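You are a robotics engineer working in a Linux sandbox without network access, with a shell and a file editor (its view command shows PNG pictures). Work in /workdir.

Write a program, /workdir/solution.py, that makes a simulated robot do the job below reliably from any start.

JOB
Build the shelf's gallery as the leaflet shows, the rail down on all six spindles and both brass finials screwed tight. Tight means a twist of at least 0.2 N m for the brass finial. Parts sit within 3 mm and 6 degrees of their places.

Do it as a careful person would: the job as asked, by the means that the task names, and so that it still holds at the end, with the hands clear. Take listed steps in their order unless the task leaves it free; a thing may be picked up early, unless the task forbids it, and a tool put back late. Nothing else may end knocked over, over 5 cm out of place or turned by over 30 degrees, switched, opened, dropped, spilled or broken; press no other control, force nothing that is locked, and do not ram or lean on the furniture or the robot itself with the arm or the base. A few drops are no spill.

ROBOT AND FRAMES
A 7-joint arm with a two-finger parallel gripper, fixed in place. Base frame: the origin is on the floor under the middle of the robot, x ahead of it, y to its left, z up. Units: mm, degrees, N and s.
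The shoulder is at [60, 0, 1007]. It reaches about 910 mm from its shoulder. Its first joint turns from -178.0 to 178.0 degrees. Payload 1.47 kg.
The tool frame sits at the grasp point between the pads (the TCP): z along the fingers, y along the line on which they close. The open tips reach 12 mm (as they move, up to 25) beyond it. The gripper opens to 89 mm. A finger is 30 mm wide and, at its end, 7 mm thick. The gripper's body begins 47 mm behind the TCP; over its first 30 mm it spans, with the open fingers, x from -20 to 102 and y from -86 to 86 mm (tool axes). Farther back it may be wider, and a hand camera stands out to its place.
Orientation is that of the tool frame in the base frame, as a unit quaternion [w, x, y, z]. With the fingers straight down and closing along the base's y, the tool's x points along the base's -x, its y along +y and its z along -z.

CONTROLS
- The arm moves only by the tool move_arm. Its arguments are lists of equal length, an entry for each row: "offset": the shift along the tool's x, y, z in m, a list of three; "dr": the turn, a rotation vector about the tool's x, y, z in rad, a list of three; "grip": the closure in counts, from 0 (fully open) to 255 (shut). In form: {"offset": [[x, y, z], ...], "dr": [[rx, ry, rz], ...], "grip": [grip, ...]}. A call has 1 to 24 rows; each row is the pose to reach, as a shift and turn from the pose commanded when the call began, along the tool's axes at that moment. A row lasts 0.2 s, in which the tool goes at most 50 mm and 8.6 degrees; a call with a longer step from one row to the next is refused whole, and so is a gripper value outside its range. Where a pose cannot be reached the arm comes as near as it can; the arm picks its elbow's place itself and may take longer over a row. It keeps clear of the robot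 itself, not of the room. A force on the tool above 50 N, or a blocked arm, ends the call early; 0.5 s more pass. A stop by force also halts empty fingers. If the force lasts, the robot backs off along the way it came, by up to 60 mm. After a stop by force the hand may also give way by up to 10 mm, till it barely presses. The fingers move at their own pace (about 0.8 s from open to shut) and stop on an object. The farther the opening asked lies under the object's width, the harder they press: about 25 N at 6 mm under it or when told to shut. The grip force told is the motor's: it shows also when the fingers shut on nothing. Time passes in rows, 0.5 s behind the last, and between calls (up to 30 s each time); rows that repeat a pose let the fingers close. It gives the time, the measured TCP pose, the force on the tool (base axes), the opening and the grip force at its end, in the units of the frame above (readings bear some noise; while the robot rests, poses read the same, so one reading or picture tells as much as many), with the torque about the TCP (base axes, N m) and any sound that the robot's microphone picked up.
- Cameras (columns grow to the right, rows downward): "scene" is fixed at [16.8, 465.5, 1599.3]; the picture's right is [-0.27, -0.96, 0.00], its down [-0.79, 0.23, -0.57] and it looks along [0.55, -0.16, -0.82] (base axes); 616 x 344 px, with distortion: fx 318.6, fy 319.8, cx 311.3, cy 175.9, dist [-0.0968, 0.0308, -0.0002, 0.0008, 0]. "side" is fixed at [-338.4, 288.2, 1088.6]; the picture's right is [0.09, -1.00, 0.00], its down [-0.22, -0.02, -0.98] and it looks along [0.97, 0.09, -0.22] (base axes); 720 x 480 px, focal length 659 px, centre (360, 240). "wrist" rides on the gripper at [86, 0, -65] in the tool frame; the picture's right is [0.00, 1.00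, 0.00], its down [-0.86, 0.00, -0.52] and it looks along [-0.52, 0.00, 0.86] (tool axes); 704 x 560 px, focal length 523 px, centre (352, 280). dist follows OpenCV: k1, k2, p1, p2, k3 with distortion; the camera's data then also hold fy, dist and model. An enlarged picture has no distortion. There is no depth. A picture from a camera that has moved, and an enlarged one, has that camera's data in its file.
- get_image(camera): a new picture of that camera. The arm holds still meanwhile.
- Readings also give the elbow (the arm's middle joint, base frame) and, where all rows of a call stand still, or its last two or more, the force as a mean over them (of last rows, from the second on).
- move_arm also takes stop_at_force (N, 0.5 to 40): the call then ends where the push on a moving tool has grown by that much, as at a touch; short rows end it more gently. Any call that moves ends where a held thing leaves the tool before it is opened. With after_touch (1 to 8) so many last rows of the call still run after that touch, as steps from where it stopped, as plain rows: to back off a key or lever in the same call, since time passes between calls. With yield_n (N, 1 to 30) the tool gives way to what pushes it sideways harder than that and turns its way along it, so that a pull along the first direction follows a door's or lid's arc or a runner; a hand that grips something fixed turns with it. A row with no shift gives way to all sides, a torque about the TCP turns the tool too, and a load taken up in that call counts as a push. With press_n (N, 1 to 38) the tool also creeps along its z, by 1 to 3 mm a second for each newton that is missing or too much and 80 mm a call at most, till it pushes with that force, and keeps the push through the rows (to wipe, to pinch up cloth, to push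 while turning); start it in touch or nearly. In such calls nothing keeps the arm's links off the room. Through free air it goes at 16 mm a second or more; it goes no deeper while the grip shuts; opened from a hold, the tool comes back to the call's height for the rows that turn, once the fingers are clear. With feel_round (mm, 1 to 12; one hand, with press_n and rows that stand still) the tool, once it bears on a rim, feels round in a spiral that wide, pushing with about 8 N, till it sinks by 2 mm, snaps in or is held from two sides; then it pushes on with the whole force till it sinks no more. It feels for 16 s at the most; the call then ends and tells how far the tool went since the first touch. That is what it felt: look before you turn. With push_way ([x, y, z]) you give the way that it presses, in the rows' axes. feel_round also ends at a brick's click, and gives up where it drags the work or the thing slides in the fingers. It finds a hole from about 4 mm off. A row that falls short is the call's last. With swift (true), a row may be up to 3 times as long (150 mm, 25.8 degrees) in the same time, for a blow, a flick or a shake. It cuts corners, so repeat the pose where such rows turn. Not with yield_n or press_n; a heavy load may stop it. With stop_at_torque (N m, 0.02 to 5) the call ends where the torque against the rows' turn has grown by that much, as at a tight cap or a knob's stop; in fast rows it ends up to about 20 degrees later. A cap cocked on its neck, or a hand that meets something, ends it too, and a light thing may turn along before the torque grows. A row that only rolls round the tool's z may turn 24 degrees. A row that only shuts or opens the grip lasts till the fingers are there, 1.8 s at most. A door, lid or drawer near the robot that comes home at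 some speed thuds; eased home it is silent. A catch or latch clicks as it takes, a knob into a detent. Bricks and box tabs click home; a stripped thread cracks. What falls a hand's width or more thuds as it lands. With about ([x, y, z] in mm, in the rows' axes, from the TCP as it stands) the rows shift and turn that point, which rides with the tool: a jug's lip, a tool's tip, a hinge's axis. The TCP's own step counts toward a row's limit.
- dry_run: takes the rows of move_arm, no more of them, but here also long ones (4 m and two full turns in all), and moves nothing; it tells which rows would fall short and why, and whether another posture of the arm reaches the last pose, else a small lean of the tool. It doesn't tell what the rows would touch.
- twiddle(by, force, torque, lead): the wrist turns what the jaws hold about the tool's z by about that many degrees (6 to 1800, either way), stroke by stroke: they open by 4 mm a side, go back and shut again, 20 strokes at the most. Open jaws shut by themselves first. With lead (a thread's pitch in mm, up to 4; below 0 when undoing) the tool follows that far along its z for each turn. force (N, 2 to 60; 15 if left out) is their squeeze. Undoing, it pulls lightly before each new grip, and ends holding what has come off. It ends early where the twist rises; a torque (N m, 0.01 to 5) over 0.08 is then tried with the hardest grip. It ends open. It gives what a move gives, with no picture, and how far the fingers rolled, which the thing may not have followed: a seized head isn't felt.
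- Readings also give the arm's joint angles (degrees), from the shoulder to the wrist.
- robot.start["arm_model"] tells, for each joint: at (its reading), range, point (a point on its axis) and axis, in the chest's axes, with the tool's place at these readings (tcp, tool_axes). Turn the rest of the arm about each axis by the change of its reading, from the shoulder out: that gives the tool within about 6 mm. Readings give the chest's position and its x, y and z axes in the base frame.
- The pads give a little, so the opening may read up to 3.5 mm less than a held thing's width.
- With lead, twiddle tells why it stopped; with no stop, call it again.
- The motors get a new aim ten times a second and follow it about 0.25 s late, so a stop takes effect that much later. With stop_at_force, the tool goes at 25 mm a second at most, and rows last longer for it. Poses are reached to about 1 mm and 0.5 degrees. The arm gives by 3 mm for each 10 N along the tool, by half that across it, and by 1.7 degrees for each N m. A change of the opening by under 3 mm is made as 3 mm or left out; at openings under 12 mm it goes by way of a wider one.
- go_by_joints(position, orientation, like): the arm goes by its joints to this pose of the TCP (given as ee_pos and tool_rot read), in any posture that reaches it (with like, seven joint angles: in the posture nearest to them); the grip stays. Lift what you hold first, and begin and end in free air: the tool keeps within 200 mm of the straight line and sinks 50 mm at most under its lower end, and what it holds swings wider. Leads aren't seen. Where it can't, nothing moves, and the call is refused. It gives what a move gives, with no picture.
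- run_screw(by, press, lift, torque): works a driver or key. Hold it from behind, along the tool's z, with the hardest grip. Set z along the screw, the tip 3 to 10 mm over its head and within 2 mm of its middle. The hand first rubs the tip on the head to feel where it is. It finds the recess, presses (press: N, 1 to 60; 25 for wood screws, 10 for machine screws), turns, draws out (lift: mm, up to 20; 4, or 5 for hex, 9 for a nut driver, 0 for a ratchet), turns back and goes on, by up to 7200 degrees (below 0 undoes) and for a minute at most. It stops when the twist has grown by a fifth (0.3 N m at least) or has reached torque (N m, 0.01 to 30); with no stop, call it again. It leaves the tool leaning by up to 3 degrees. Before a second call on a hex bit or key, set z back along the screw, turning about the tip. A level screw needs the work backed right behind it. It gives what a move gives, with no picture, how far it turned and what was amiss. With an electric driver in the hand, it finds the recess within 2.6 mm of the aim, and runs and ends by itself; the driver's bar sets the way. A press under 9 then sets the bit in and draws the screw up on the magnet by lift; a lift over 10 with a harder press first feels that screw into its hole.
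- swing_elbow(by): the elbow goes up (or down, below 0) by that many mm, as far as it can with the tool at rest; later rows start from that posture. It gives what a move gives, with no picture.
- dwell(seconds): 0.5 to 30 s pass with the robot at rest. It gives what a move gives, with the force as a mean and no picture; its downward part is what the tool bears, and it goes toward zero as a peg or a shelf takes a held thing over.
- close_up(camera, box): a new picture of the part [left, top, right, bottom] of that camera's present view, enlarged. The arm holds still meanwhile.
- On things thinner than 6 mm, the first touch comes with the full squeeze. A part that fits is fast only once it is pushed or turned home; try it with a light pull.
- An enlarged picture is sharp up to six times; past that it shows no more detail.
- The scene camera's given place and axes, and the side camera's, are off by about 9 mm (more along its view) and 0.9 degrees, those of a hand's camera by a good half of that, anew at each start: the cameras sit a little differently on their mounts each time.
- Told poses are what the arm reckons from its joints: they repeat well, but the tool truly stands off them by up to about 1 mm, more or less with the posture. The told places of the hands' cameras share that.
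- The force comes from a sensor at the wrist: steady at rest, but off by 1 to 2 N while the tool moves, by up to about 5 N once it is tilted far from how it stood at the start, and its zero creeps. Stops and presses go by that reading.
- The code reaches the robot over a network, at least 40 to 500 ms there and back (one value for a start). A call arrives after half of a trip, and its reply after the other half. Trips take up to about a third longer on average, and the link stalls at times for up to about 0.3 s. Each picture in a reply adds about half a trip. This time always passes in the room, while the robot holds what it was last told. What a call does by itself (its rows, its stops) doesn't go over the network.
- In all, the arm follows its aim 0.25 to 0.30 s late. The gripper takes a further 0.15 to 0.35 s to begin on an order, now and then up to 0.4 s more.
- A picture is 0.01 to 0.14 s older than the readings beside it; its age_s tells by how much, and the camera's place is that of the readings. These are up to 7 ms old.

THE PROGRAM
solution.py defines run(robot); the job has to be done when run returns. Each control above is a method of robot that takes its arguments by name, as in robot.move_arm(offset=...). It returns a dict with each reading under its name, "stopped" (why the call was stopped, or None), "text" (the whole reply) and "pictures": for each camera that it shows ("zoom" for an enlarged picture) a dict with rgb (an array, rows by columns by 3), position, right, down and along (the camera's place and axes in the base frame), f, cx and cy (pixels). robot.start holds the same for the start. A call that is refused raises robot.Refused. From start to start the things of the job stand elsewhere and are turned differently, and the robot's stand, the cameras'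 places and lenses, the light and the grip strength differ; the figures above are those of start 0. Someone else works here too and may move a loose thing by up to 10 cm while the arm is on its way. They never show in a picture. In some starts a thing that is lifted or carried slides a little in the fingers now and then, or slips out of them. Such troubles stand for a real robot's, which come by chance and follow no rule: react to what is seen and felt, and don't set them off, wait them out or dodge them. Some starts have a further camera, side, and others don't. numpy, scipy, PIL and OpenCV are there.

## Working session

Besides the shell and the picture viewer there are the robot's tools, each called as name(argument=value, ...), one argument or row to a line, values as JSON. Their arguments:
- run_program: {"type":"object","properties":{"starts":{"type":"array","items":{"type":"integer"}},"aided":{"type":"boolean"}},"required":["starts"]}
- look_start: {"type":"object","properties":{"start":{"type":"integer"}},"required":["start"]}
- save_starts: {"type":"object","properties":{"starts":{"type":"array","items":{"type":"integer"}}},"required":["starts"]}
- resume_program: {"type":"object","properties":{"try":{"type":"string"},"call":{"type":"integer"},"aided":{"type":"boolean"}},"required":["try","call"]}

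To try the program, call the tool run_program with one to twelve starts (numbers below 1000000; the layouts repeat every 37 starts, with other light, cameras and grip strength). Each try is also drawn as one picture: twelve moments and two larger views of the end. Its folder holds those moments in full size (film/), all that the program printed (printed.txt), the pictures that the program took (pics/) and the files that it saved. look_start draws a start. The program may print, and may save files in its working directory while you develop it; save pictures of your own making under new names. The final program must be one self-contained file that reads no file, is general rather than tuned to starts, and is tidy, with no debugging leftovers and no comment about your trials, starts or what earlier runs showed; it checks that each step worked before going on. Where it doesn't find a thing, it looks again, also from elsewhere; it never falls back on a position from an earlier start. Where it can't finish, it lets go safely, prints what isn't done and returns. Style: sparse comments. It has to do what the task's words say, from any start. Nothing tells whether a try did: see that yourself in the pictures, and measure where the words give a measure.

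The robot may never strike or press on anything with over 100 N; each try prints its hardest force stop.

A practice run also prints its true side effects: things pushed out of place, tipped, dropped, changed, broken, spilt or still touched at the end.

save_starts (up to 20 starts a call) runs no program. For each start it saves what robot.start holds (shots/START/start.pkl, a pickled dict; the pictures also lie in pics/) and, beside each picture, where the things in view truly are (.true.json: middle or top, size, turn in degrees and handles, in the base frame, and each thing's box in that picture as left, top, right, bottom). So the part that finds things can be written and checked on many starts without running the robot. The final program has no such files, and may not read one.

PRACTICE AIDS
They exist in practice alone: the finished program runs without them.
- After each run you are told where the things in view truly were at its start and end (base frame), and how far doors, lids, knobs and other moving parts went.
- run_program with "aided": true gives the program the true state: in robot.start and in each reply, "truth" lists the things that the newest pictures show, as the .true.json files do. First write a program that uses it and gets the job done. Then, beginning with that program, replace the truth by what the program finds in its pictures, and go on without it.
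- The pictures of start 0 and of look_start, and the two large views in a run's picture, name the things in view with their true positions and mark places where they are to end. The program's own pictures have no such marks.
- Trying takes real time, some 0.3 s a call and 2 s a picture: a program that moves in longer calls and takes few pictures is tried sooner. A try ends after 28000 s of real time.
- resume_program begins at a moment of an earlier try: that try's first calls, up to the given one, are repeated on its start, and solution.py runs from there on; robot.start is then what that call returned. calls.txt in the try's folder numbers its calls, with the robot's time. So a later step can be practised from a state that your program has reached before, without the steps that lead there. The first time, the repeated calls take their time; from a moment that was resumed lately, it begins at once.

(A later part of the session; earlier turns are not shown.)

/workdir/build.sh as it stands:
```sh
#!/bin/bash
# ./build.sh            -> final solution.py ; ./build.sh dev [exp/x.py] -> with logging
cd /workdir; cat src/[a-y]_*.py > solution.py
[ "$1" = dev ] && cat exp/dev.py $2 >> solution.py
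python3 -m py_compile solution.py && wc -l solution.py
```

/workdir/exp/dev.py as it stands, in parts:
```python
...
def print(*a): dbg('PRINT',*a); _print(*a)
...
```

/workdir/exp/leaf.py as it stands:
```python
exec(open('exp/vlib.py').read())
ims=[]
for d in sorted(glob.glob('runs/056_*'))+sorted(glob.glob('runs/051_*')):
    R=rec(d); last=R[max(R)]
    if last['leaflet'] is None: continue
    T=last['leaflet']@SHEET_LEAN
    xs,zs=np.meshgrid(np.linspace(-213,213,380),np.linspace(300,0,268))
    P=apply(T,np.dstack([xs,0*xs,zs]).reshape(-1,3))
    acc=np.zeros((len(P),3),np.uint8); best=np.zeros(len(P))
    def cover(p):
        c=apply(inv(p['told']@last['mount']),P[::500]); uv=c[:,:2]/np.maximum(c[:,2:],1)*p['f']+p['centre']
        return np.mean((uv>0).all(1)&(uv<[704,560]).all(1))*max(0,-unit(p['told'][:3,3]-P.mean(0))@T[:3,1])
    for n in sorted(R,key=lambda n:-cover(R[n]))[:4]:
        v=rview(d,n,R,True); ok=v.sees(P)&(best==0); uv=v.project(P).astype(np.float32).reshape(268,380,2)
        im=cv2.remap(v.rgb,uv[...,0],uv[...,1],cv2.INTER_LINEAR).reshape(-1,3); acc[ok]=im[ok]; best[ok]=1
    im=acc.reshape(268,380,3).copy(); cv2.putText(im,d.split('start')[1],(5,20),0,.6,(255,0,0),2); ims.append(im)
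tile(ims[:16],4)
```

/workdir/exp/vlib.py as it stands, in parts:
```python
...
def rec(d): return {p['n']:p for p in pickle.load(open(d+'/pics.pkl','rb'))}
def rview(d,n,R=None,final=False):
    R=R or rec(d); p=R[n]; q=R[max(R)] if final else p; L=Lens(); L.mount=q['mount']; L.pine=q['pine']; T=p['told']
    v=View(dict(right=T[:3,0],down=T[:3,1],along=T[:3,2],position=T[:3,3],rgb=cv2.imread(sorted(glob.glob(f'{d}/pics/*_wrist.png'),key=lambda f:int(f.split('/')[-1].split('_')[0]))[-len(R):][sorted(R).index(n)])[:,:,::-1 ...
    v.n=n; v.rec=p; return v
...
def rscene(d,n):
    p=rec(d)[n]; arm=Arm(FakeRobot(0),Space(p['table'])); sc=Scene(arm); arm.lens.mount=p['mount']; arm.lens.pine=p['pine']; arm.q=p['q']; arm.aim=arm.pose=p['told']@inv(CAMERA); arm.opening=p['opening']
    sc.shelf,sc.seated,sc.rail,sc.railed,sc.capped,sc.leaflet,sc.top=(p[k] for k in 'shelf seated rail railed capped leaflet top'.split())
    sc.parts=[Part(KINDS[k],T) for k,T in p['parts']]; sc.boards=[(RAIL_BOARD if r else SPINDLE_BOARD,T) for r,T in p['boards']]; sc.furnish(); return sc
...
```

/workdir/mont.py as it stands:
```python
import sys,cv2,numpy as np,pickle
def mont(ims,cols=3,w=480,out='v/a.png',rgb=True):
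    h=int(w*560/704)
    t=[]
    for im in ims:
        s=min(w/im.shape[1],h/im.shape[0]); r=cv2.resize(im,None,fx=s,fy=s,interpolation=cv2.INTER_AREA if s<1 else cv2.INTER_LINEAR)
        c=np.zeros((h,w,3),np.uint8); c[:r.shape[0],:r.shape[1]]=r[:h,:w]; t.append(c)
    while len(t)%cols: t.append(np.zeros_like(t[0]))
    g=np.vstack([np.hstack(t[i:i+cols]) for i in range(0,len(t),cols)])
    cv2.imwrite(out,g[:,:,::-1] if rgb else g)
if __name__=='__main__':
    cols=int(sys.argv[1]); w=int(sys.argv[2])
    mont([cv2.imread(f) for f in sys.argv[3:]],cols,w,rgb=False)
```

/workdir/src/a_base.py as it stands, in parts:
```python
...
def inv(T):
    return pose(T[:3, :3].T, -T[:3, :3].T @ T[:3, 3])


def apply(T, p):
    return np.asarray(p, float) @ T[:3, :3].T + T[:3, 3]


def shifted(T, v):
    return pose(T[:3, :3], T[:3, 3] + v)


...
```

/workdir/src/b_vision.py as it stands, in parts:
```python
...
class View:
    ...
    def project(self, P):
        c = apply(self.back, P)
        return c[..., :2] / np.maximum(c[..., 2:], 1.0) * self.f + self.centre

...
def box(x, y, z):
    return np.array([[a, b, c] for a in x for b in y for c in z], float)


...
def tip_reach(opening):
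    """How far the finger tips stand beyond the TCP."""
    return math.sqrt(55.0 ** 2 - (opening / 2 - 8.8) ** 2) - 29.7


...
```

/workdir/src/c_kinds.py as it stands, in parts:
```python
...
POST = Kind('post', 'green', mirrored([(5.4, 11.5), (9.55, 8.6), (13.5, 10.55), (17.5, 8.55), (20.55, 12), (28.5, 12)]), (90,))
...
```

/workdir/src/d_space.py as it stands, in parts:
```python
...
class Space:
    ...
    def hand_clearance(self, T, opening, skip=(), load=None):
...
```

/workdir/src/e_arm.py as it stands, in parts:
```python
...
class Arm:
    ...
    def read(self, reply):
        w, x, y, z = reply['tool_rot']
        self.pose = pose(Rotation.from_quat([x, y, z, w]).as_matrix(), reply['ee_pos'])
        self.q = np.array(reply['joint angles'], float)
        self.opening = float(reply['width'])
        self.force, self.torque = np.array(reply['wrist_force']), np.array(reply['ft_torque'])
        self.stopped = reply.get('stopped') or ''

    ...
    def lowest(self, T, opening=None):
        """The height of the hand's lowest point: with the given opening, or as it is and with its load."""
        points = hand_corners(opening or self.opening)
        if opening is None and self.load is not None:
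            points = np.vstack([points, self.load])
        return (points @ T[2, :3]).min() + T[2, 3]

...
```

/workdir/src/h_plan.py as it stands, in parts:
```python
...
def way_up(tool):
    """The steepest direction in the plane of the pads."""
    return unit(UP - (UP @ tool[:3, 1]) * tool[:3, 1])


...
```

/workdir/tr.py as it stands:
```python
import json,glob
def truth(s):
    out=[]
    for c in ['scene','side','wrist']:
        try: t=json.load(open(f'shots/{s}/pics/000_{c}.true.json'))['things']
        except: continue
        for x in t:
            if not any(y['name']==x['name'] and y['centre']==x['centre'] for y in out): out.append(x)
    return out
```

View /workdir/v/a.png

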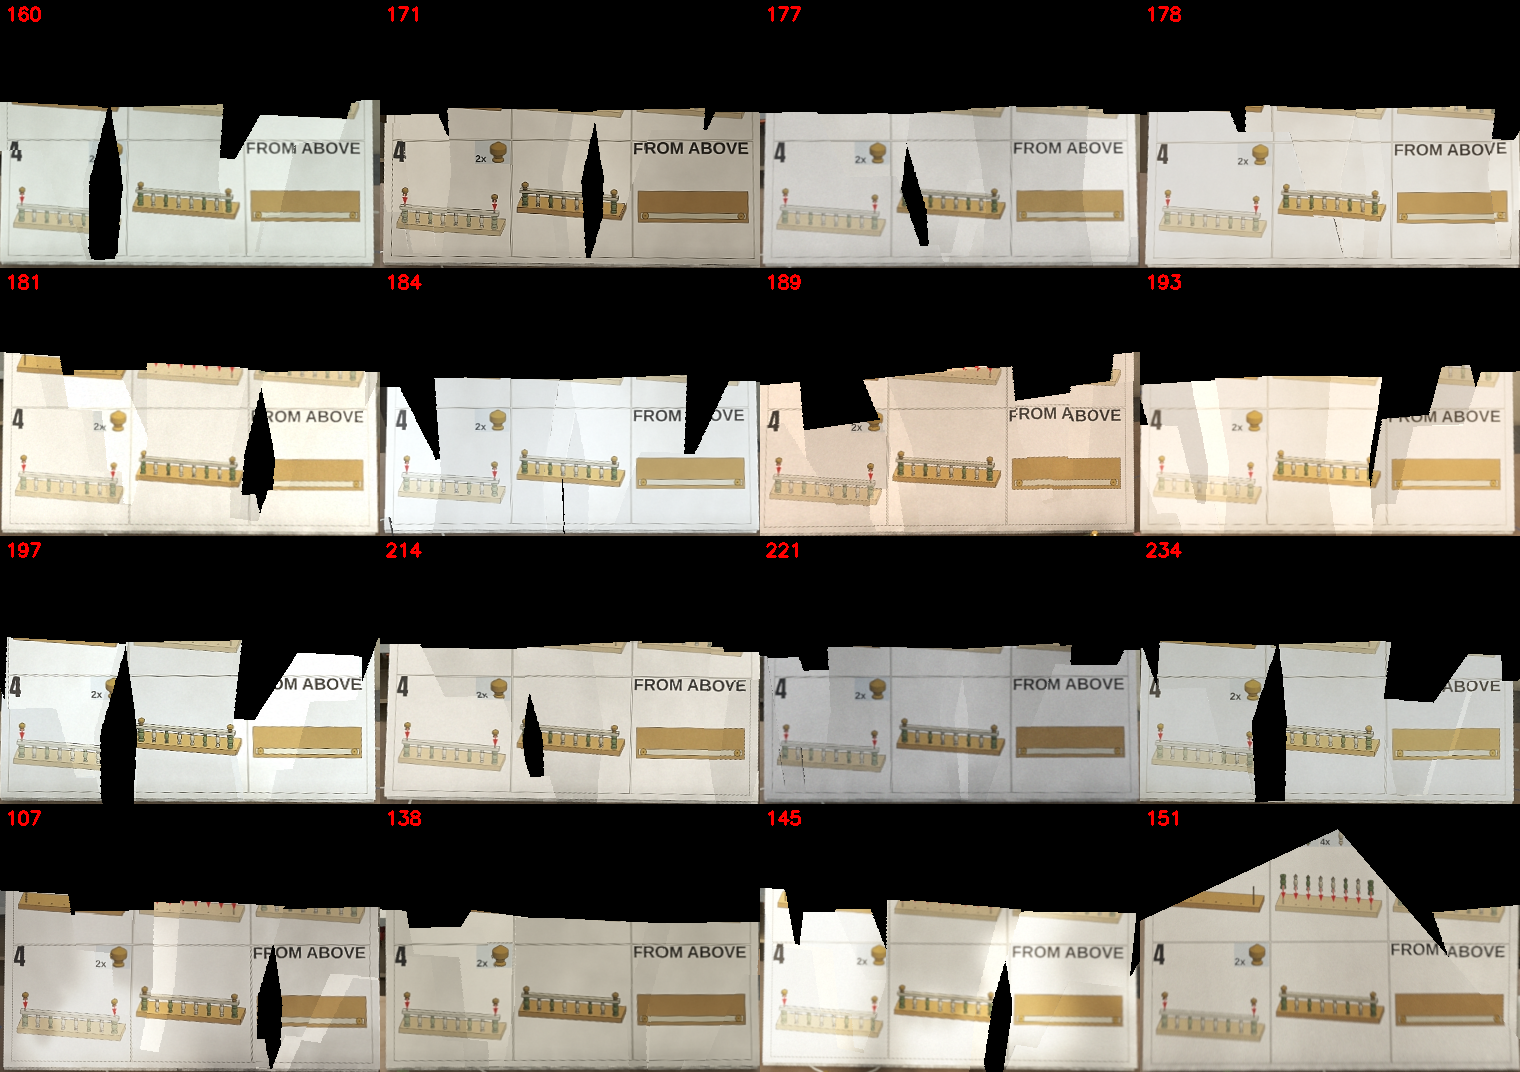

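```bash
cd /workdir && ./build.sh dev
```

```text
2323 solution.py
```

run_program(
  starts=[1024,1025,1026,1027,1028,1029,1030,1031,1032,1033,1034,1035],
  aided=true,
)

```text
start 1024: the program ran to its end; ended at 1361 s after 544 calls; force stops 1, the hardest at 50 N; side effects: none; picture: runs/060_start1024/film.png
truly, at the start (base frame, mm): pine shelf board middle [405.0, 341.0, 791.0], turned -45.0 degrees; white gallery spindle middle [92.0, 523.0, 787.0], turned -45.0 degrees; green gallery spindle middle [141.0, 474.0, 787.0], turned -45.0 degrees; white gallery spindle middle [134.0, 566.0, 787.0], turned -45.0 degrees; gallery post middle [237.0, 642.0, 751.0], turned -48.0 degrees; white gallery spindle middle [506.0, 10.0, 787.0], turned -53.0 degrees; green gallery spindle middle [547.0, -46.0, 787.0], turned -53.0 degrees; white gallery spindle middle [554.0, 46.0, 787.0], turned -53.0 degrees; gallery post middle [661.0, 216.0, 768.0], turned -39.0 degrees; gallery rail middle [281.0, 220.0, 763.0], turned -37.0 degrees; brass finial middle [13.0, 538.0, 752.0], turned 147.0 degrees; brass finial middle [629.0, 78.0, 761.0], turned -169.0 degrees; spindle board middle [155.0, 537.0, 749.0], turned -45.0 degrees; rail board middle [281.0, 220.0, 748.0], turned -37.0 degrees
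truly, at the end (base frame, mm): pine shelf board middle [405.0, 337.0, 791.0], turned -46.0 degrees; white gallery spindle middle [363.0, 331.0, 790.0], turned -91.0 degrees; green gallery spindle middle [327.0, 369.0, 790.0], turned -61.0 degrees; white gallery spindle middle [290.0, 406.0, 790.0], turned -46.0 degrees; gallery post middle [254.0, 443.0, 790.0], turned -8.0 degrees; white gallery spindle middle [471.0, 219.0, 790.0], turned -38.0 degrees; green gallery spindle middle [435.0, 257.0, 790.0], turned -20.0 degrees; white gallery spindle middle [399.0, 294.0, 790.0], turned -7.0 degrees; gallery post middle [508.0, 182.0, 790.0], turned -26.0 degrees; gallery rail middle [381.0, 312.0, 825.0], turned -46.0 degrees; brass finial middle [253.0, 443.0, 847.0], turned -51.0 degrees; brass finial middle [507.0, 182.0, 847.0], turned -132.0 degrees; spindle board middle [157.0, 543.0, 749.0], turned -44.0 degrees; shelf leaflet middle [487.0, 582.0, 873.0], turned -37.0 degrees; rail board middle [281.0, 220.0, 748.0], turned -37.0 degrees
looking again: the fingers did not close on it
looking again: no way to set it down
looking again: the finial has moved
the gallery is built

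start 1025: the program ran to its end; ended at 1008 s after 412 calls; force stops 0; side effects: none; picture: runs/060_start1025/film.png
truly, at the start (base frame, mm): pine shelf board middle [500.0, 362.0, 791.0], turned -45.0 degrees; white gallery spindle middle [200.0, 635.0, 787.0], turned -66.0 degrees; green gallery spindle middle [228.0, 571.0, 787.0], turned -66.0 degrees; white gallery spindle middle [255.0, 659.0, 787.0], turned -66.0 degrees; gallery post middle [152.0, 439.0, 768.0], turned -162.0 degrees; white gallery spindle middle [615.0, 71.0, 787.0], turned -45.0 degrees; green gallery spindle middle [665.0, 22.0, 787.0], turned -45.0 degrees; white gallery spindle middle [658.0, 114.0, 787.0], turned -45.0 degrees; gallery post middle [838.0, 106.0, 768.0], turned 95.0 degrees; gallery rail middle [344.0, 211.0, 761.0], turned 119.0 degrees; brass finial middle [283.0, 507.0, 752.0], turned -15.0 degrees; brass finial middle [565.0, 28.0, 752.0], turned 151.0 degrees; rail board middle [406.0, 186.0, 748.0], turned -49.0 degrees
truly, at the end (base frame, mm): pine shelf board middle [499.0, 360.0, 791.0], turned -45.0 degrees; white gallery spindle middle [455.0, 354.0, 790.0], turned -95.0 degrees; green gallery spindle middle [418.0, 390.0, 790.0], turned -94.0 degrees; white gallery spindle middle [381.0, 427.0, 790.0], turned -81.0 degrees; gallery post middle [345.0, 464.0, 790.0], turned 173.0 degrees; white gallery spindle middle [566.0, 244.0, 790.0], turned -30.0 degrees; green gallery spindle middle [529.0, 280.0, 790.0], turned -15.0 degrees; white gallery spindle middle [492.0, 317.0, 790.0], turned -30.0 degrees; gallery post middle [602.0, 207.0, 790.0], turned 125.0 degrees; gallery rail middle [474.0, 335.0, 825.0],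 turned 135.0 degrees; brass finial middle [345.0, 463.0, 847.0], turned -72.0 degrees; brass finial middle [603.0, 207.0, 847.0], turned -135.0 degrees; rail board middle [406.0, 186.0, 748.0], turned -49.0 degrees; shelf leaflet middle [708.0, 499.0, 873.0], turned -61.0 degrees; baluster board middle [679.0, 85.0, 749.0], turned -45.0 degrees
truly, parts that move: work light switch turns from -10 (shut) to 10 (open) degrees: -10 at the start, -10 to -10 on the way, -10 at the end
the gallery is built

start 1026: the program ran to its end; ended at 1037 s after 366 calls; force stops 0; side effects: none; picture: runs/060_start1026/film.png
truly, at the start (base frame, mm): pine shelf board middle [461.0, 324.0, 791.0], turned -49.0 degrees; white gallery spindle middle [173.0, 611.0, 787.0], turned -59.0 degrees; green gallery spindle middle [209.0, 551.0, 787.0], turned -59.0 degrees; white gallery spindle middle [225.0, 642.0, 787.0], turned -59.0 degrees; gallery post middle [303.0, 629.0, 777.0], turned -80.0 degrees; white gallery spindle middle [719.0, 84.0, 787.0], turned -12.0 degrees; green gallery spindle middle [787.0, 70.0, 787.0], turned -12.0 degrees; white gallery spindle middle [731.0, 143.0, 787.0], turned -12.0 degrees; gallery post middle [607.0, -34.0, 768.0], turned 76.0 degrees; gallery rail middle [277.0, 321.0, 761.0], turned -43.0 degrees; brass finial middle [64.0, 495.0, 752.0], turned -125.0 degrees; brass finial middle [540.0, 54.0, 752.0], turned 76.0 degrees; spindle board middle [239.0, 609.0, 749.0], turned -59.0 degrees; rail board middle [369.0, 218.0, 748.0], turned -46.0 degrees; shelf leaflet middle [656.0, 598.0, 873.0], turned -43.0 degrees
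truly, at the end (base frame, mm): pine shelf board middle [460.0, 324.0, 791.0], turned -49.0 degrees; white gallery spindle middle [416.0, 320.0, 790.0], turned -93.0 degrees; green gallery spindle middle [383.0, 360.0, 790.0], turned -93.0 degrees; white gallery spindle middle [348.0, 398.0, 790.0], turned -78.0 degrees; gallery post middle [314.0, 438.0, 790.0], turned -102.0 degrees; white gallery spindle middle [451.0, 280.0, 790.0], turned 29.0 degrees; green gallery spindle middle [486.0, 242.0, 790.0], turned 14.0 degrees; white gallery spindle middle [520.0, 203.0, 790.0], turned 12.0 degrees; gallery post middle [555.0, 164.0, 790.0], turned 79.0 degrees; gallery rail middle [434.0, 301.0, 825.0], turned -49.0 degrees; brass finial middle [314.0, 437.0, 847.0], turned -68.0 degrees; brass finial middle [554.0, 164.0, 847.0], turned -81.0 degrees; rail board middle [369.0, 218.0, 748.0], turned -46.0 degrees; shelf leaflet middle [656.0, 598.0, 873.0], turned -43.0 degrees; spindle board middle [238.0, 609.0, 749.0], turned -59.0 degrees
the gallery is built

start 1027: the program ran to its end; ended at 1097 s after 413 calls; force stops 0; side effects: none; picture: runs/060_start1027/film.png
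truly, at the start (base frame, mm): pine shelf board middle [444.0, 427.0, 791.0], turned -39.0 degrees; white gallery spindle middle [138.0, 633.0, 787.0], turned -45.0 degrees; green gallery spindle middle [188.0, 583.0, 787.0], turned -45.0 degrees; white gallery spindle middle [181.0, 675.0, 787.0], turned -45.0 degrees; gallery post middle [270.0, 717.0, 777.0], turned -170.0 degrees; white gallery spindle middle [631.0, 214.0, 787.0], turned -49.0 degrees; green gallery spindle middle [678.0, 161.0, 787.0], turned -49.0 degrees; white gallery spindle middle [677.0, 253.0, 787.0], turned -49.0 degrees; gallery post middle [751.0, 260.0, 777.0], turned -149.0 degrees; gallery rail middle [342.0, 297.0, 763.0], turned -49.0 degrees; brass finial middle [92.0, 557.0, 752.0], turned 159.0 degrees; brass finial middle [525.0, 109.0, 752.0], turned -162.0 degrees; rail board middle [342.0, 297.0, 748.0], turned -49.0 degrees; spindle board middle [202.0, 647.0, 749.0], turned -45.0 degrees
truly, at the end (base frame, mm): pine shelf board middle [443.0, 422.0, 791.0], turned -40.0 degrees; white gallery spindle middle [320.0, 478.0, 790.0], turned -55.0 degrees; green gallery spindle middle [361.0, 445.0, 790.0], turned -70.0 degrees; white gallery spindle middle [401.0, 412.0, 790.0], turned -70.0 degrees; gallery post middle [280.0, 511.0, 790.0], turned 179.0 degrees; white gallery spindle middle [521.0, 313.0, 790.0], turned -44.0 degrees; green gallery spindle middle [481.0, 346.0, 790.0], turned -39.0 degrees; white gallery spindle middle [441.0, 379.0, 790.0], turned -14.0 degrees; gallery post middle [561.0, 279.0, 790.0], turned -121.0 degrees; gallery rail middle [421.0, 396.0, 825.0], turned -40.0 degrees; brass finial middle [281.0, 511.0, 847.0], turned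 -137.0 degrees; brass finial middle [561.0, 280.0, 847.0], turned 161.0 degrees; baluster board middle [696.0, 224.0, 749.0], turned -49.0 degrees; rail board middle [342.0, 297.0, 748.0], turned -49.0 degrees; shelf leaflet middle [615.0, 636.0, 873.0], turned -33.0 degrees
the gallery is built

start 1028: the program ran to its end; ended at 1312 s after 524 calls; force stops 0; side effects: none; picture: runs/060_start1028/film.png
truly, at the start (base frame, mm): pine shelf board middle [468.0, 321.0, 791.0], turned -43.0 degrees; white gallery spindle middle [225.0, 558.0, 787.0], turned -43.0 degrees; green gallery spindle middle [276.0, 510.0, 787.0], turned -43.0 degrees; white gallery spindle middle [266.0, 602.0, 787.0], turned -43.0 degrees; gallery post middle [228.0, 512.0, 777.0], turned 52.0 degrees; white gallery spindle middle [615.0, 71.0, 787.0], turned -45.0 degrees; green gallery spindle middle [665.0, 21.0, 787.0], turned -45.0 degrees; white gallery spindle middle [658.0, 113.0, 787.0], turned -45.0 degrees; gallery post middle [749.0, 193.0, 768.0], turned -134.0 degrees; gallery rail middle [378.0, 134.0, 746.0], turned -47.0 degrees; brass finial middle [222.0, 643.0, 752.0], turned 163.0 degrees; brass finial middle [638.0, -53.0, 752.0], turned -104.0 degrees; rail board middle [359.0, 234.0, 748.0], turned -47.0 degrees; spindle board middle [288.0, 574.0, 749.0], turned -43.0 degrees; shelf leaflet middle [698.0, 490.0, 873.0], turned -52.0 degrees
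truly, at the end (base frame, mm): pine shelf board middle [467.0, 319.0, 791.0], turned -42.0 degrees; white gallery spindle middle [347.0, 381.0, 790.0], turned -40.0 degrees; green gallery spindle middle [386.0, 346.0, 790.0], turned -57.0 degrees; white gallery spindle middle [424.0, 311.0, 790.0], turned -70.0 degrees; gallery post middle [309.0, 416.0, 790.0], turned 41.0 degrees; white gallery spindle middle [463.0, 276.0, 790.0], turned -12.0 degrees; green gallery spindle middle [501.0, 241.0, 790.0], turned -12.0 degrees; white gallery spindle middle [539.0, 206.0, 790.0], turned -42.0 degrees; gallery post middle [579.0, 171.0, 790.0], turned -111.0 degrees; gallery rail middle [443.0, 294.0, 825.0], turned -42.0 degrees; brass finial middle [309.0, 416.0, 847.0], turned 138.0 degrees; brass finial middle [578.0, 171.0, 847.0], turned -119.0 degrees; spindle board middle [288.0, 574.0, 749.0], turned -43.0 degrees; rail board middle [359.0, 234.0, 748.0], turned -47.0 degrees; shelf leaflet middle [698.0, 490.0, 873.0], turned -52.0 degrees
looking again: the finial has moved
the gallery is built

start 1029: the program ran to its end; ended at 1278 s after 539 calls; force stops 0; side effects: none; picture: runs/060_start1029/film.png
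truly, at the start (base frame, mm): pine shelf board middle [415.0, 435.0, 791.0], turned -37.0 degrees; white gallery spindle middle [101.0, 624.0, 787.0], turned -47.0 degrees; green gallery spindle middle [149.0, 573.0, 787.0], turned -47.0 degrees; white gallery spindle middle [145.0, 665.0, 787.0], turned -47.0 degrees; gallery post middle [-5.0, 548.0, 768.0], turned -45.0 degrees; white gallery spindle middle [527.0, 137.0, 787.0], turned -41.0 degrees; green gallery spindle middle [580.0, 91.0, 787.0], turned -41.0 degrees; white gallery spindle middle [567.0, 182.0, 787.0], turned -41.0 degrees; gallery post middle [756.0, 178.0, 768.0], turned 23.0 degrees; gallery rail middle [276.0, 309.0, 763.0], turned -41.0 degrees; brass finial middle [62.0, 674.0, 754.0], turned 122.0 degrees; brass finial middle [606.0, 64.0, 761.0], turned 74.0 degrees; spindle board middle [165.0, 637.0, 749.0], turned -47.0 degrees; rail board middle [276.0, 309.0, 748.0], turned -41.0 degrees
truly, at the end (base frame, mm): pine shelf board middle [417.0, 432.0, 791.0], turned -38.0 degrees; white gallery spindle middle [375.0, 421.0, 790.0], turned -84.0 degrees; green gallery spindle middle [334.0, 453.0, 790.0], turned -69.0 degrees; white gallery spindle middle [292.0, 484.0, 790.0], turned -69.0 degrees; gallery post middle [251.0, 516.0, 790.0], turned -82.0 degrees; white gallery spindle middle [415.0, 388.0, 790.0], turned 1.0 degrees; green gallery spindle middle [457.0, 357.0, 790.0], turned -19.0 degrees; white gallery spindle middle [498.0, 325.0, 790.0], turned -34.0 degrees; gallery post middle [539.0, 293.0, 790.0], turned 46.0 degrees; gallery rail middle [395.0, 405.0, 825.0], turned -38.0 degrees; brass finial middle [251.0, 516.0, 847.0], turned -7.0 degrees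; brass finial middle [539.0, 293.0, 847.0], turned 8.0 degrees; spindle board middle [165.0, 637.0, 749.0], turned -47.0 degrees; rail board middle [276.0, 309.0, 748.0], turned -41.0 degrees; shelf leaflet middle [566.0, 660.0, 873.0], turned -35.0 degrees
looking again: the arm was stopped: the held thing left the tool; the commanded pose is now the measured one
looking again: the finial has moved
looking again: it slipped out of the fingers
the gallery is built

start 1030: the program ran to its end; ended at 1198 s after 420 calls; force stops 0; side effects: none; picture: runs/060_start1030/film.png
truly, at the start (base frame, mm): pine shelf board middle [594.0, 398.0, 791.0], turned -47.0 degrees; white gallery spindle middle [282.0, 568.0, 787.0], turned -45.0 degrees; green gallery spindle middle [331.0, 518.0, 787.0], turned -45.0 degrees; white gallery spindle middle [325.0, 610.0, 787.0], turned -45.0 degrees; gallery post middle [200.0, 507.0, 768.0], turned -133.0 degrees; white gallery spindle middle [684.0, 77.0, 787.0], turned -39.0 degrees; green gallery spindle middle [739.0, 33.0, 787.0], turned -39.0 degrees; white gallery spindle middle [722.0, 124.0, 787.0], turned -39.0 degrees; gallery post middle [858.0, 183.0, 768.0], turned 141.0 degrees; gallery rail middle [368.0, 310.0, 752.0], turned -56.0 degrees; brass finial middle [434.0, 629.0, 761.0], turned -156.0 degrees; brass finial middle [778.0, 76.0, 761.0], turned -135.0 degrees; rail board middle [503.0, 249.0, 748.0], turned -42.0 degrees; baluster board middle [746.0, 98.0, 749.0], turned -39.0 degrees
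truly, at the end (base frame, mm): pine shelf board middle [593.0, 398.0, 791.0], turned -47.0 degrees; white gallery spindle middle [550.0, 394.0, 790.0], turned -77.0 degrees; green gallery spindle middle [514.0, 432.0, 790.0], turned -61.0 degrees; white gallery spindle middle [478.0, 469.0, 790.0], turned -46.0 degrees; gallery post middle [442.0, 506.0, 790.0], turned -144.0 degrees; white gallery spindle middle [585.0, 356.0, 790.0], turned -10.0 degrees; green gallery spindle middle [621.0, 318.0, 790.0], turned -12.0 degrees; white gallery spindle middle [657.0, 281.0, 790.0], turned -25.0 degrees; gallery post middle [692.0, 243.0, 790.0], turned 154.0 degrees; gallery rail middle [568.0, 374.0, 825.0], turned -47.0 degrees; brass finial middle [442.0, 506.0, 847.0], turned 149.0 degrees; brass finial middle [693.0, 242.0, 847.0], turned -149.0 degrees; spindle board middle [346.0, 581.0, 749.0], turned -45.0 degrees; shelf leaflet middle [756.0, 608.0, 873.0], turned -51.0 degrees; rail board middle [503.0, 249.0, 748.0], turned -42.0 degrees
the gallery is built

start 1031: the program ran to its end; ended at 1067 s after 427 calls; force stops 0; side effects: none; picture: runs/060_start1031/film.png
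truly, at the start (base frame, mm): pine shelf board middle [445.0, 284.0, 791.0], turned -44.0 degrees; white gallery spindle middle [97.0, 470.0, 787.0], turned -28.0 degrees; green gallery spindle middle [159.0, 436.0, 787.0], turned -28.0 degrees; white gallery spindle middle [126.0, 523.0, 787.0], turned -28.0 degrees; gallery post middle [230.0, 658.0, 768.0], turned 18.0 degrees; white gallery spindle middle [580.0, 36.0, 787.0], turned -45.0 degrees; green gallery spindle middle [629.0, -14.0, 787.0], turned -45.0 degrees; white gallery spindle middle [622.0, 78.0, 787.0], turned -45.0 degrees; gallery post middle [613.0, -98.0, 768.0], turned 95.0 degrees; gallery rail middle [415.0, 56.0, 761.0], turned -57.0 degrees; brass finial middle [62.0, 366.0, 752.0], turned 22.0 degrees; brass finial middle [751.0, 124.0, 752.0], turned 95.0 degrees; spindle board middle [154.0, 502.0, 749.0], turned -28.0 degrees; rail board middle [327.0, 172.0, 748.0], turned -51.0 degrees; shelf leaflet middle [669.0, 517.0, 873.0], turned -44.0 degrees
truly, at the end (base frame, mm): pine shelf board middle [442.0, 282.0, 791.0], turned -44.0 degrees; white gallery spindle middle [324.0, 348.0, 790.0], turned -43.0 degrees; green gallery spindle middle [362.0, 312.0, 790.0], turned -58.0 degrees; white gallery spindle middle [399.0, 276.0, 790.0], turned -72.0 degrees; gallery post middle [287.0, 384.0, 790.0], turned -7.0 degrees; white gallery spindle middle [511.0, 166.0, 790.0], turned -29.0 degrees; green gallery spindle middle [474.0, 203.0, 790.0], turned -14.0 degrees; white gallery spindle middle [436.0, 239.0, 790.0], turned -29.0 degrees; gallery post middle [548.0, 130.0, 790.0], turned 130.0 degrees; gallery rail middle [418.0, 257.0, 825.0], turned -44.0 degrees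; brass finial middle [287.0, 384.0, 847.0], turned -11.0 degrees; brass finial middle [548.0, 130.0, 847.0], turned -131.0 degrees; spindle board middle [154.0, 502.0, 749.0], turned -28.0 degrees; rail board middle [327.0, 172.0, 748.0], turned -51.0 degrees
looking again: it slipped out of the fingers
the gallery is built

start 1032: the program ran to its end; ended at 1109 s after 378 calls; force stops 0; side effects: none; picture: runs/060_start1032/film.png
truly, at the start (base frame, mm): pine shelf board middle [535.0, 313.0, 791.0], turned -59.0 degrees; white gallery spindle middle [199.0, 485.0, 787.0], turned -46.0 degrees; green gallery spindle middle [248.0, 435.0, 787.0], turned -46.0 degrees; white gallery spindle middle [242.0, 527.0, 787.0], turned -46.0 degrees; gallery post middle [403.0, 553.0, 768.0], turned 39.0 degrees; white gallery spindle middle [632.0, -6.0, 787.0], turned -49.0 degrees; green gallery spindle middle [679.0, -58.0, 787.0], turned -49.0 degrees; white gallery spindle middle [677.0, 34.0, 787.0], turned -49.0 degrees; gallery post middle [770.0, 130.0, 768.0], turned -27.0 degrees; gallery rail middle [389.0, 174.0, 763.0], turned -43.0 degrees; brass finial middle [134.0, 464.0, 754.0], turned -136.0 degrees; brass finial middle [631.0, -65.0, 761.0], turned -73.0 degrees; rail board middle [389.0, 174.0, 748.0], turned -43.0 degrees; baluster board middle [697.0, 4.0, 749.0], turned -49.0 degrees
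truly, at the end (base frame, mm): pine shelf board middle [532.0, 308.0, 791.0], turned -59.0 degrees; white gallery spindle middle [489.0, 312.0, 790.0], turned -90.0 degrees; green gallery spindle middle [463.0, 357.0, 790.0], turned -60.0 degrees; white gallery spindle middle [437.0, 402.0, 790.0], turned -60.0 degrees; gallery post middle [410.0, 447.0, 790.0], turned 23.0 degrees; white gallery spindle middle [516.0, 268.0, 790.0], turned -17.0 degrees; green gallery spindle middle [543.0, 223.0, 790.0], turned -17.0 degrees; white gallery spindle middle [568.0, 178.0, 790.0], turned -46.0 degrees; gallery post middle [595.0, 133.0, 790.0], turned -26.0 degrees; gallery rail middle [502.0, 291.0, 825.0], turned -59.0 degrees; brass finial middle [595.0, 134.0, 847.0], turned 95.0 degrees; brass finial middle [410.0, 447.0, 847.0], turned 38.0 degrees; baluster board middle [697.0, 4.0, 749.0], turned -49.0 degrees; rail board middle [389.0, 174.0, 748.0], turned -43.0 degrees
the gallery is built

start 1033: the program ran to its end; ended at 1045 s after 392 calls; force stops 0; side effects: none; picture: runs/060_start1033/film.png
truly, at the start (base frame, mm): pine shelf board middle [471.0, 454.0, 791.0], turned -44.0 degrees; white gallery spindle middle [128.0, 598.0, 787.0], turned -38.0 degrees; green gallery spindle middle [183.0, 555.0, 787.0], turned -38.0 degrees; white gallery spindle middle [164.0, 646.0, 787.0], turned -38.0 degrees; gallery post middle [164.0, 745.0, 768.0], turned -146.0 degrees; white gallery spindle middle [695.0, 233.0, 787.0], turned -52.0 degrees; green gallery spindle middle [738.0, 177.0, 787.0], turned -52.0 degrees; white gallery spindle middle [742.0, 269.0, 787.0], turned -52.0 degrees; gallery post middle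 [782.0, 196.0, 777.0], turned -4.0 degrees; gallery rail middle [413.0, 255.0, 761.0], turned 117.0 degrees; brass finial middle [290.0, 650.0, 761.0], turned -93.0 degrees; brass finial middle [654.0, 180.0, 752.0], turned -6.0 degrees
truly, at the end (base frame, mm): pine shelf board middle [473.0, 449.0, 791.0], turned -46.0 degrees; white gallery spindle middle [430.0, 444.0, 790.0], turned -85.0 degrees; green gallery spindle middle [393.0, 481.0, 790.0], turned -52.0 degrees; white gallery spindle middle [357.0, 518.0, 790.0], turned -38.0 degrees; gallery post middle [321.0, 555.0, 790.0], turned -162.0 degrees; white gallery spindle middle [538.0, 332.0, 790.0], turned -39.0 degrees; green gallery spindle middle [502.0, 369.0, 790.0], turned -26.0 degrees; white gallery spindle middle [466.0, 406.0, 790.0], turned -25.0 degrees; gallery post middle [574.0, 295.0, 790.0], turned 7.0 degrees; gallery rail middle [448.0, 425.0, 825.0], turned 134.0 degrees; brass finial middle [321.0, 555.0, 847.0], turned -177.0 degrees; brass finial middle [575.0, 294.0, 847.0], turned -76.0 degrees; rail board middle [378.0, 279.0, 748.0], turned -46.0 degrees; baluster board middle [760.0, 239.0, 749.0], turned -52.0 degrees; shelf leaflet middle [562.0, 699.0, 873.0], turned -31.0 degrees
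the gallery is built

start 1034: the program ran to its end; ended at 1014 s after 361 calls; force stops 0; side effects: none; picture: runs/060_start1034/film.png
truly, at the start (base frame, mm): pine shelf board middle [480.0, 348.0, 791.0], turned -45.0 degrees; white gallery spindle middle [91.0, 483.0, 787.0], turned -46.0 degrees; green gallery spindle middle [140.0, 433.0, 787.0], turned -46.0 degrees; white gallery spindle middle [135.0, 525.0, 787.0], turned -46.0 degrees; gallery post middle [250.0, 425.0, 768.0], turned 86.0 degrees; white gallery spindle middle [635.0, 40.0, 787.0], turned -37.0 degrees; green gallery spindle middle [691.0, -2.0, 787.0], turned -37.0 degrees; white gallery spindle middle [671.0, 88.0, 787.0], turned -37.0 degrees; gallery post middle [806.0, 98.0, 777.0], turned 15.0 degrees; gallery rail middle [398.0, 203.0, 763.0], turned -38.0 degrees; brass finial middle [175.0, 469.0, 761.0], turned -141.0 degrees; brass finial middle [711.0, 149.0, 761.0], turned 110.0 degrees; rail board middle [398.0, 203.0, 748.0], turned -38.0 degrees; spindle board middle [155.0, 496.0, 749.0], turned -46.0 degrees
truly, at the end (base frame, mm): pine shelf board middle [477.0, 345.0, 791.0], turned -45.0 degrees; white gallery spindle middle [434.0, 339.0, 790.0], turned -91.0 degrees; green gallery spindle middle [397.0, 376.0, 790.0], turned -76.0 degrees; white gallery spindle middle [361.0, 413.0, 790.0], turned -67.0 degrees; gallery post middle [324.0, 450.0, 790.0], turned 82.0 degrees; white gallery spindle middle [543.0, 228.0, 790.0], turned -24.0 degrees; green gallery spindle middle [507.0, 265.0, 790.0], turned -9.0 degrees; white gallery spindle middle [470.0, 302.0, 790.0], turned -22.0 degrees; gallery post middle [580.0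, 191.0, 790.0], turned 52.0 degrees; gallery rail middle [452.0, 320.0, 825.0], turned -45.0 degrees; brass finial middle [324.0, 450.0, 847.0], turned -39.0 degrees; brass finial middle [580.0, 191.0, 847.0], turned -62.0 degrees; rail board middle [398.0, 203.0, 748.0], turned -38.0 degrees; baluster board middle [696.0, 62.0, 749.0], turned -37.0 degrees; shelf leaflet middle [721.0, 541.0, 873.0], turned -46.0 degrees
the gallery is built

start 1035: the program ran to its end; ended at 1588 s after 582 calls; force stops 0; side effects: none; picture: runs/060_start1035/film.png
truly, at the start (base frame, mm): pine shelf board middle [474.0, 403.0, 791.0], turned -45.0 degrees; white gallery spindle middle [162.0, 594.0, 787.0], turned -45.0 degrees; green gallery spindle middle [212.0, 545.0, 787.0], turned -45.0 degrees; white gallery spindle middle [205.0, 636.0, 787.0], turned -45.0 degrees; gallery post middle [268.0, 641.0, 777.0], turned 68.0 degrees; white gallery spindle middle [615.0, 142.0, 787.0], turned -45.0 degrees; green gallery spindle middle [665.0, 92.0, 787.0], turned -45.0 degrees; white gallery spindle middle [658.0, 184.0, 787.0], turned -45.0 degrees; gallery post middle [779.0, 132.0, 768.0], turned 88.0 degrees; gallery rail middle [369.0, 208.0, 746.0], turned 138.0 degrees; brass finial middle [156.0, 541.0, 761.0], turned 35.0 degrees; brass finial middle [775.0, 195.0, 761.0], turned -21.0 degrees; rail board middle [368.0, 297.0, 748.0], turned -45.0 degrees; spindle board middle [226.0, 608.0, 749.0], turned -45.0 degrees
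truly, at the end (base frame, mm): pine shelf board middle [474.0, 400.0, 791.0], turned -46.0 degrees; white gallery spindle middle [359.0, 470.0, 790.0], turned -46.0 degrees; green gallery spindle middle [395.0, 432.0, 790.0], turned -61.0 degrees; white gallery spindle middle [431.0, 395.0, 790.0], turned -89.0 degrees; gallery post middle [322.0, 508.0, 790.0], turned 51.0 degrees; white gallery spindle middle [467.0, 357.0, 790.0], turned -16.0 degrees; green gallery spindle middle [503.0, 319.0, 790.0], turned -16.0 degrees; white gallery spindle middle [538.0, 282.0, 790.0], turned -45.0 degrees; gallery post middle [574.0, 245.0, 790.0], turned 95.0 degrees; gallery rail middle [449.0, 376.0, 825.0], turned 134.0 degrees; brass finial middle [323.0, 508.0, 847.0], turned -49.0 degrees; brass finial middle [574.0, 244.0, 847.0], turned -88.0 degrees; spindle board middle [226.0, 608.0, 749.0], turned -45.0 degrees; rail board middle [368.0, 298.0, 748.0], turned -45.0 degrees; shelf leaflet middle [678.0, 608.0, 873.0], turned -45.0 degrees
looking again: it slipped out of the fingers
the gallery is built
```

```bash
cd /workdir; ./sm 060 | grep == | cut -c1-130; W=190 ./lg 060_start1024 > /tmp/l.txt; grep -nE "PRINT|force on|above 50|50 N" /tmp/l.txt | cut -c1-200
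```

```text
== 060_start1024 END calls 542 pics 158 real 1738 cpu 251 rods:0 press:3 feel:0 lay:0 restage:6 astray:1 high:206
== 060_start1025 END calls 410 pics 114 real 1391 cpu 130 rods:0 press:3 feel:0 lay:0 restage:3 astray:0 high:128
== 060_start1026 END calls 366 pics 96 real 1350 cpu 92 rods:0 press:4 feel:0 lay:0 restage:2 astray:0 high:131
== 060_start1027 END calls 413 pics 105 real 1442 cpu 123 rods:0 press:4 feel:1 lay:0 restage:4 astray:1 high:138
== 060_start1028 END calls 524 pics 155 real 1691 cpu 246 rods:0 press:5 feel:0 lay:3 restage:2 astray:0 high:127
== 060_start1029 END calls 539 pics 147 real 1506 cpu 139 rods:0 press:2 feel:0 lay:0 restage:7 astray:0 high:132
== 060_start1030 END calls 420 pics 111 real 1488 cpu 130 rods:0 press:9 feel:0 lay:1 restage:2 astray:0 high:133
== 060_start1031 END calls 425 pics 118 real 1450 cpu 132 rods:0 press:2 feel:0 lay:0 restage:3 astray:0 high:150
== 060_start1032 END calls 378 pics 99 real 1459 cpu 107 rods:0 press:2 feel:0 lay:0 restage:3 astray:0 high:158
== 060_start1033 END calls 392 pics 100 real 1419 cpu 112 rods:0 press:7 feel:1 lay:0 restage:3 astray:0 high:168
== 060_start1034 END calls 361 pics 96 real 1296 cpu 98 rods:0 press:2 feel:0 lay:0 restage:2 astray:1 high:127
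== 060_start1035 END calls 582 pics 165 real 1955 cpu 225 rods:0 press:7 feel:1 lay:3 restage:4 astray:0 high:124
150:#237 2  p [234.8 648.4 791.1] F [0.7 0.3 4.8] w 0.0 stopped in row 1: the force on the tool passed its limit at 50 N (the readings are from after the stop); the commanded pose i
154:PRINT looking again: the fingers did not close on it
256:PRINT looking again: no way to set it down
294:PRINT looking again: the finial has moved
389:PRINT the gallery is built
```

```bash
cd /workdir && sed -n 138,200p /tmp/l.txt | cut -c1-170 | grep -vE "track_shelf|route"; echo ......; sed -n 240,258p /tmp/l.txt | cut -c1-170
```

```text
#222 5  p [508.8 187.2 881.1] F [ 0.7  0.8 -0.6] w 31.6 
standing post -0.69 share 0.82 d [ 0.43 -0.01 -0.69] r [ 0.15  0.17 -0.  ] [223]
> seat_next
< inspect post@[237.9 641.2 750.5]/90 share 0.84 d [ 0.05 -0.02  0.03] r [0.09 0.29 0.  ] [226, 229] 8s
< grasp (inf None)  
> restage post@[237.9 641.2 750.5]/90 0
< grasp (inf None)  
< grasp (139.01 G(psi-60 lean30 x-9 z20 open72.0 w58))  4s
#230 2  p [230.9 632.8 884.7] F [ 0.8  0.5 -1.1] w 71.5 
hover fit share 0.91 d [-0.8  -0.1   0.26] r [-0.   -1.02  0.  ] [234]
#235 1  p [235.7 642.  827.9] F [ 0.9  0.6 -0.7] w 71.5 
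#236 16 {'sf': 4.0} p [235.9 641.6 772.9] F [ 0.6  0.3 -1.2] w 71.5 
#237 2  p [234.8 648.4 791.1] F [0.7 0.3 4.8] w 0.0 stopped in row 1: the force on the tool passed its limit at 50 N (the readings are from after the stop); the commanded
#238 2  p [234.9 647.9 791.3] F [ 0.9  0.4 -1.1] w 72.0 
! restage the fingers did not close on it
! seat_next the fingers did not close on it
PRINT looking again: the fingers did not close on it
> put_away
#239 11 {'sf': 8} p [234.4 645.8 843.1] F [-0.2  0.7 -1.1] w 72.0 
> survey
#252 dwell  {'seconds': 0.5} p [ 332.7  527.9 1084.3] F [ 0.   0.7 -0.8] w 72.0 
< audit None seated [1, 2, 3, 4, 5, 6, 7] railed False capped set() 
< fit_rail (T[280.8 219.3 762.4] z[-0.01 -0.01  1.  ] 0.96)  
< take_stock None table 740.2 rail T[280.8 219.3 762.4] z[-0.01 -0.01  1.  ] boards 3 leaflet True parts post@[235.7 652.6 752.6]/90 finial@[624.2  81.  761.4]/92 finial@
> seat_next
< inspect post@[236.9 653.3 750.6]/90 share 0.92 d [0.02 0.01 0.02] r [-0.    0.01  0.  ] [263, 266] 20s
< grasp (118.80 G(psi-30 lean60 x-9 z20 open38 w24))  
#267 2  p [226. 657. 885.] F [ 0.2  0.6 -1. ] w 37.9 
hover fit share 0.96 d [-0.62 -0.25  0.08] r [-0.03  0.95 -0.  ] [270]
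#271 1  p [224.6 653.6 823.6] F [ 0.3  0.4 -1.1] w 37.9 
#272 16 {'sf': 4.0} p [224.9 653.2 769.7] F [ 0.3  0.  -1.3] w 37.9 
#273 2  p [224.9 653.1 769.5] F [ 0.3  0.1 -1.2] w 21.1 
#274 6  p [224.6 652.7 795.2] F [ 0.4  0.3 -1.7] w 21.1 
< measure_hold False share 0.84 d [-0.92  0.44  0.43] r 0.7 v278 
#279 1  p [260.6 459.9 902.3] F [ 0.4  0.2 -0.3] w 21.1 
#280 10 {'sf': 3} p [260.8 459.9 876.8] F [ 0.7  0.5 -0.8] w 21.1 
#281 21 {'sf': 5} p [261.1 459.7 802. ] F [ 0.5  0.3 -0.1] w 21.1 stopped in row 20: TOUCH
#282 2  p [261.  459.8 802. ] F [ 0.6  0.6 -0.7] w 30.4 
#283 5  p [260.4 459.9 876.6] F [ 0.9  0.2 -1. ] w 30.4 
standing post -0.54 share 0.85 d [ 1.12 -0.81 -0.54] r [ 0.03  0.3  -0.  ] [284]
> handle_rail
REFUSED go_by_joints it found no way there; nothing moved [-19.99 -45.12  39.9  151.37  44.94  54.53 132.  ] [385.53 166.88 967.85] [  92.4  -35.2  -22.5  151.2  -32.1   
REFUSED go_by_joints it found no way there; nothing moved [-19.99 -45.12  39.9  151.37  44.94  54.53 132.  ] [385.53 166.88 967.85] [ 36.1 -40.1   8.8 151.3   6.4  51.4  
#291 4  p [312.9 235.9 996.5] F [ 0.2  0.5 -0.7] w 30.4 
#292 4  p [323.1 225.9 995.7] F [ 0.4  0.7 -0.9] w 30.4 
#293 4  p [334.9 215.5 992.7] F [ 0.1  0.6 -0.6] w 30.4 
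#294 4  p [346.3 205.  989.1] F [ 0.1  0.6 -0.9] w 30.4 
#295 4  p [358.5 193.6 982.3] F [-0.1  0.5 -0.8] w 30.4 
#296 4  p [372.6 180.9 976.7] F [ 0.4  0.3 -0.9] w 30.4 
#297 4  p [385.6 166.5 967.3] F [-0.3  0.6 -1.1] w 30.4 
< audit None seated [0, 1, 2, 3, 4, 5, 6, 7] railed False capped set() 
< fit_rail (T[281.4 219.5 763.5] z[0.   0.01 1.  ] 0.84)  3s
< inspect_rail None T[281.4 219.5 763.5] z[0.   0.01 1.  ] 16s
< rail_grasp (97.50 G(psi0 lean0 x25 z18 open36.0 w22))  
#311 2  p [144.2 265.7 926.5] F [ 0.7  0.7 -0.7] w 35.6 
hover fit share 1.00 d [ 0.   -0.02 -0.08] r [ 0.   -0.03 -0.02] [314]
#315 1  p [261.9 234.5 836.2] F [ 0.2  0.4 -0.6] w 35.6 
#316 17 {'sf': 4.0} p [261.3 234.5 780.9] F [ 0.6  0.7 -0.3] w 35.6 
#317 2  p [261.2 234.4 780.9] F [ 0.6  1.  -0.2] w 22.0 
......
< grasp (inf None)  
> restage finial@[640.4 183.9 753.1]/73 1
< grasp (77.23 G(psi-48 lean25 x0 z19 open38.8 w25))  
#364 2  p [631.2 206.4 885.2] F [ 0.9  0.3 -0.9] w 38.4 
hover fit share 0.83 d [ 0.36  0.43 -0.07] r [-0.08  0.25  0.  ] [367]
#368 1  p [632.5 181.7 825.8] F [ 0.3  0.4 -0.8] w 38.4 
#369 17 {'sf': 4.0} p [632.5 181.9 769.5] F [ 0.9  0.4 -0.6] w 38.4 
#370 2  p [632.5 181.8 769.7] F [ 0.7  0.  -0.7] w 24.8 
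#371 6  p [632.6 181.6 795.9] F [ 0.5  0.4 -1.8] w 21.6 
> set_down list15 True
route [24, 54, 54, 29] turn 63
< measure_hold True share 0.74 d [13.41  0.19 -1.59] r 17.5 v375 
! land no way to set it down
! set_down no way to set it down
! restage no way to set it down
! cap_next no way to set it down
PRINT looking again: no way to set it down
> put_away
#376 17 {'sf': 4} p [628.6 191.4 890.1] F [ 1.1 -0.2 -1.7] w 21.6 
```

```bash
cd /workdir && cat > exp/t1024.py <<'E'
exec(open('exp/vlib.py').read())
d='runs/060_start1024'; R=rec(d)
sc=rscene(d,234); v=rview(d,234,R)
part=[p for p in sc.parts if p.kind is POST][0]
im=v.rgb.copy()
tool=shifted(v.tool,-55*way_up(v.tool)); print('tool',tool,'table',sc.space.table)
print('lowest at 24,58,72:',[round(sc.arm.lowest(tool,w)-sc.space.table,1) for w in (1,12,24,58,72)])
print('part in tool',inv(tool)@part.pose)
print('clear',[round(sc.space.hand_clearance(tool,w,[part]),1) for w in (1,12,24,38,52,72)])
for w in (72,24):
    for u in v.project(apply(tool,box((-15,15),(-w/2,w/2),[tip_reach(w)]))): cv2.circle(im,tuple(u.astype(int)),3,(255,0,255) if w==72 else (0,255,255),-1)
mont([im,rview(d,226,R).rgb,rview(d,263,R).rgb],3,480)
E
python3 exp/t1024.py
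```

```text
tool [[  0.86  -0.14   0.49 235.96]
 [ -0.12  -0.99  -0.07 641.3 ]
 [  0.5    0.    -0.87 772.99]
 [  0.     0.     0.     1.  ]] table 740.2387040468034
lowest at 24,58,72: [np.float64(3.8), np.float64(3.3), np.float64(3.3), np.float64(6.6), np.float64(9.5)]
part in tool [[-0.5  -0.67  0.55 -9.5 ]
 [ 0.   -0.64 -0.77 -0.18]
 [ 0.87 -0.38  0.32 20.51]
 [ 0.    0.    0.    1.  ]]
clear [np.float64(-2.2), np.float64(-2.5), np.float64(2.2), np.float64(4.1), np.float64(4.3), np.float64(2.2)]
```

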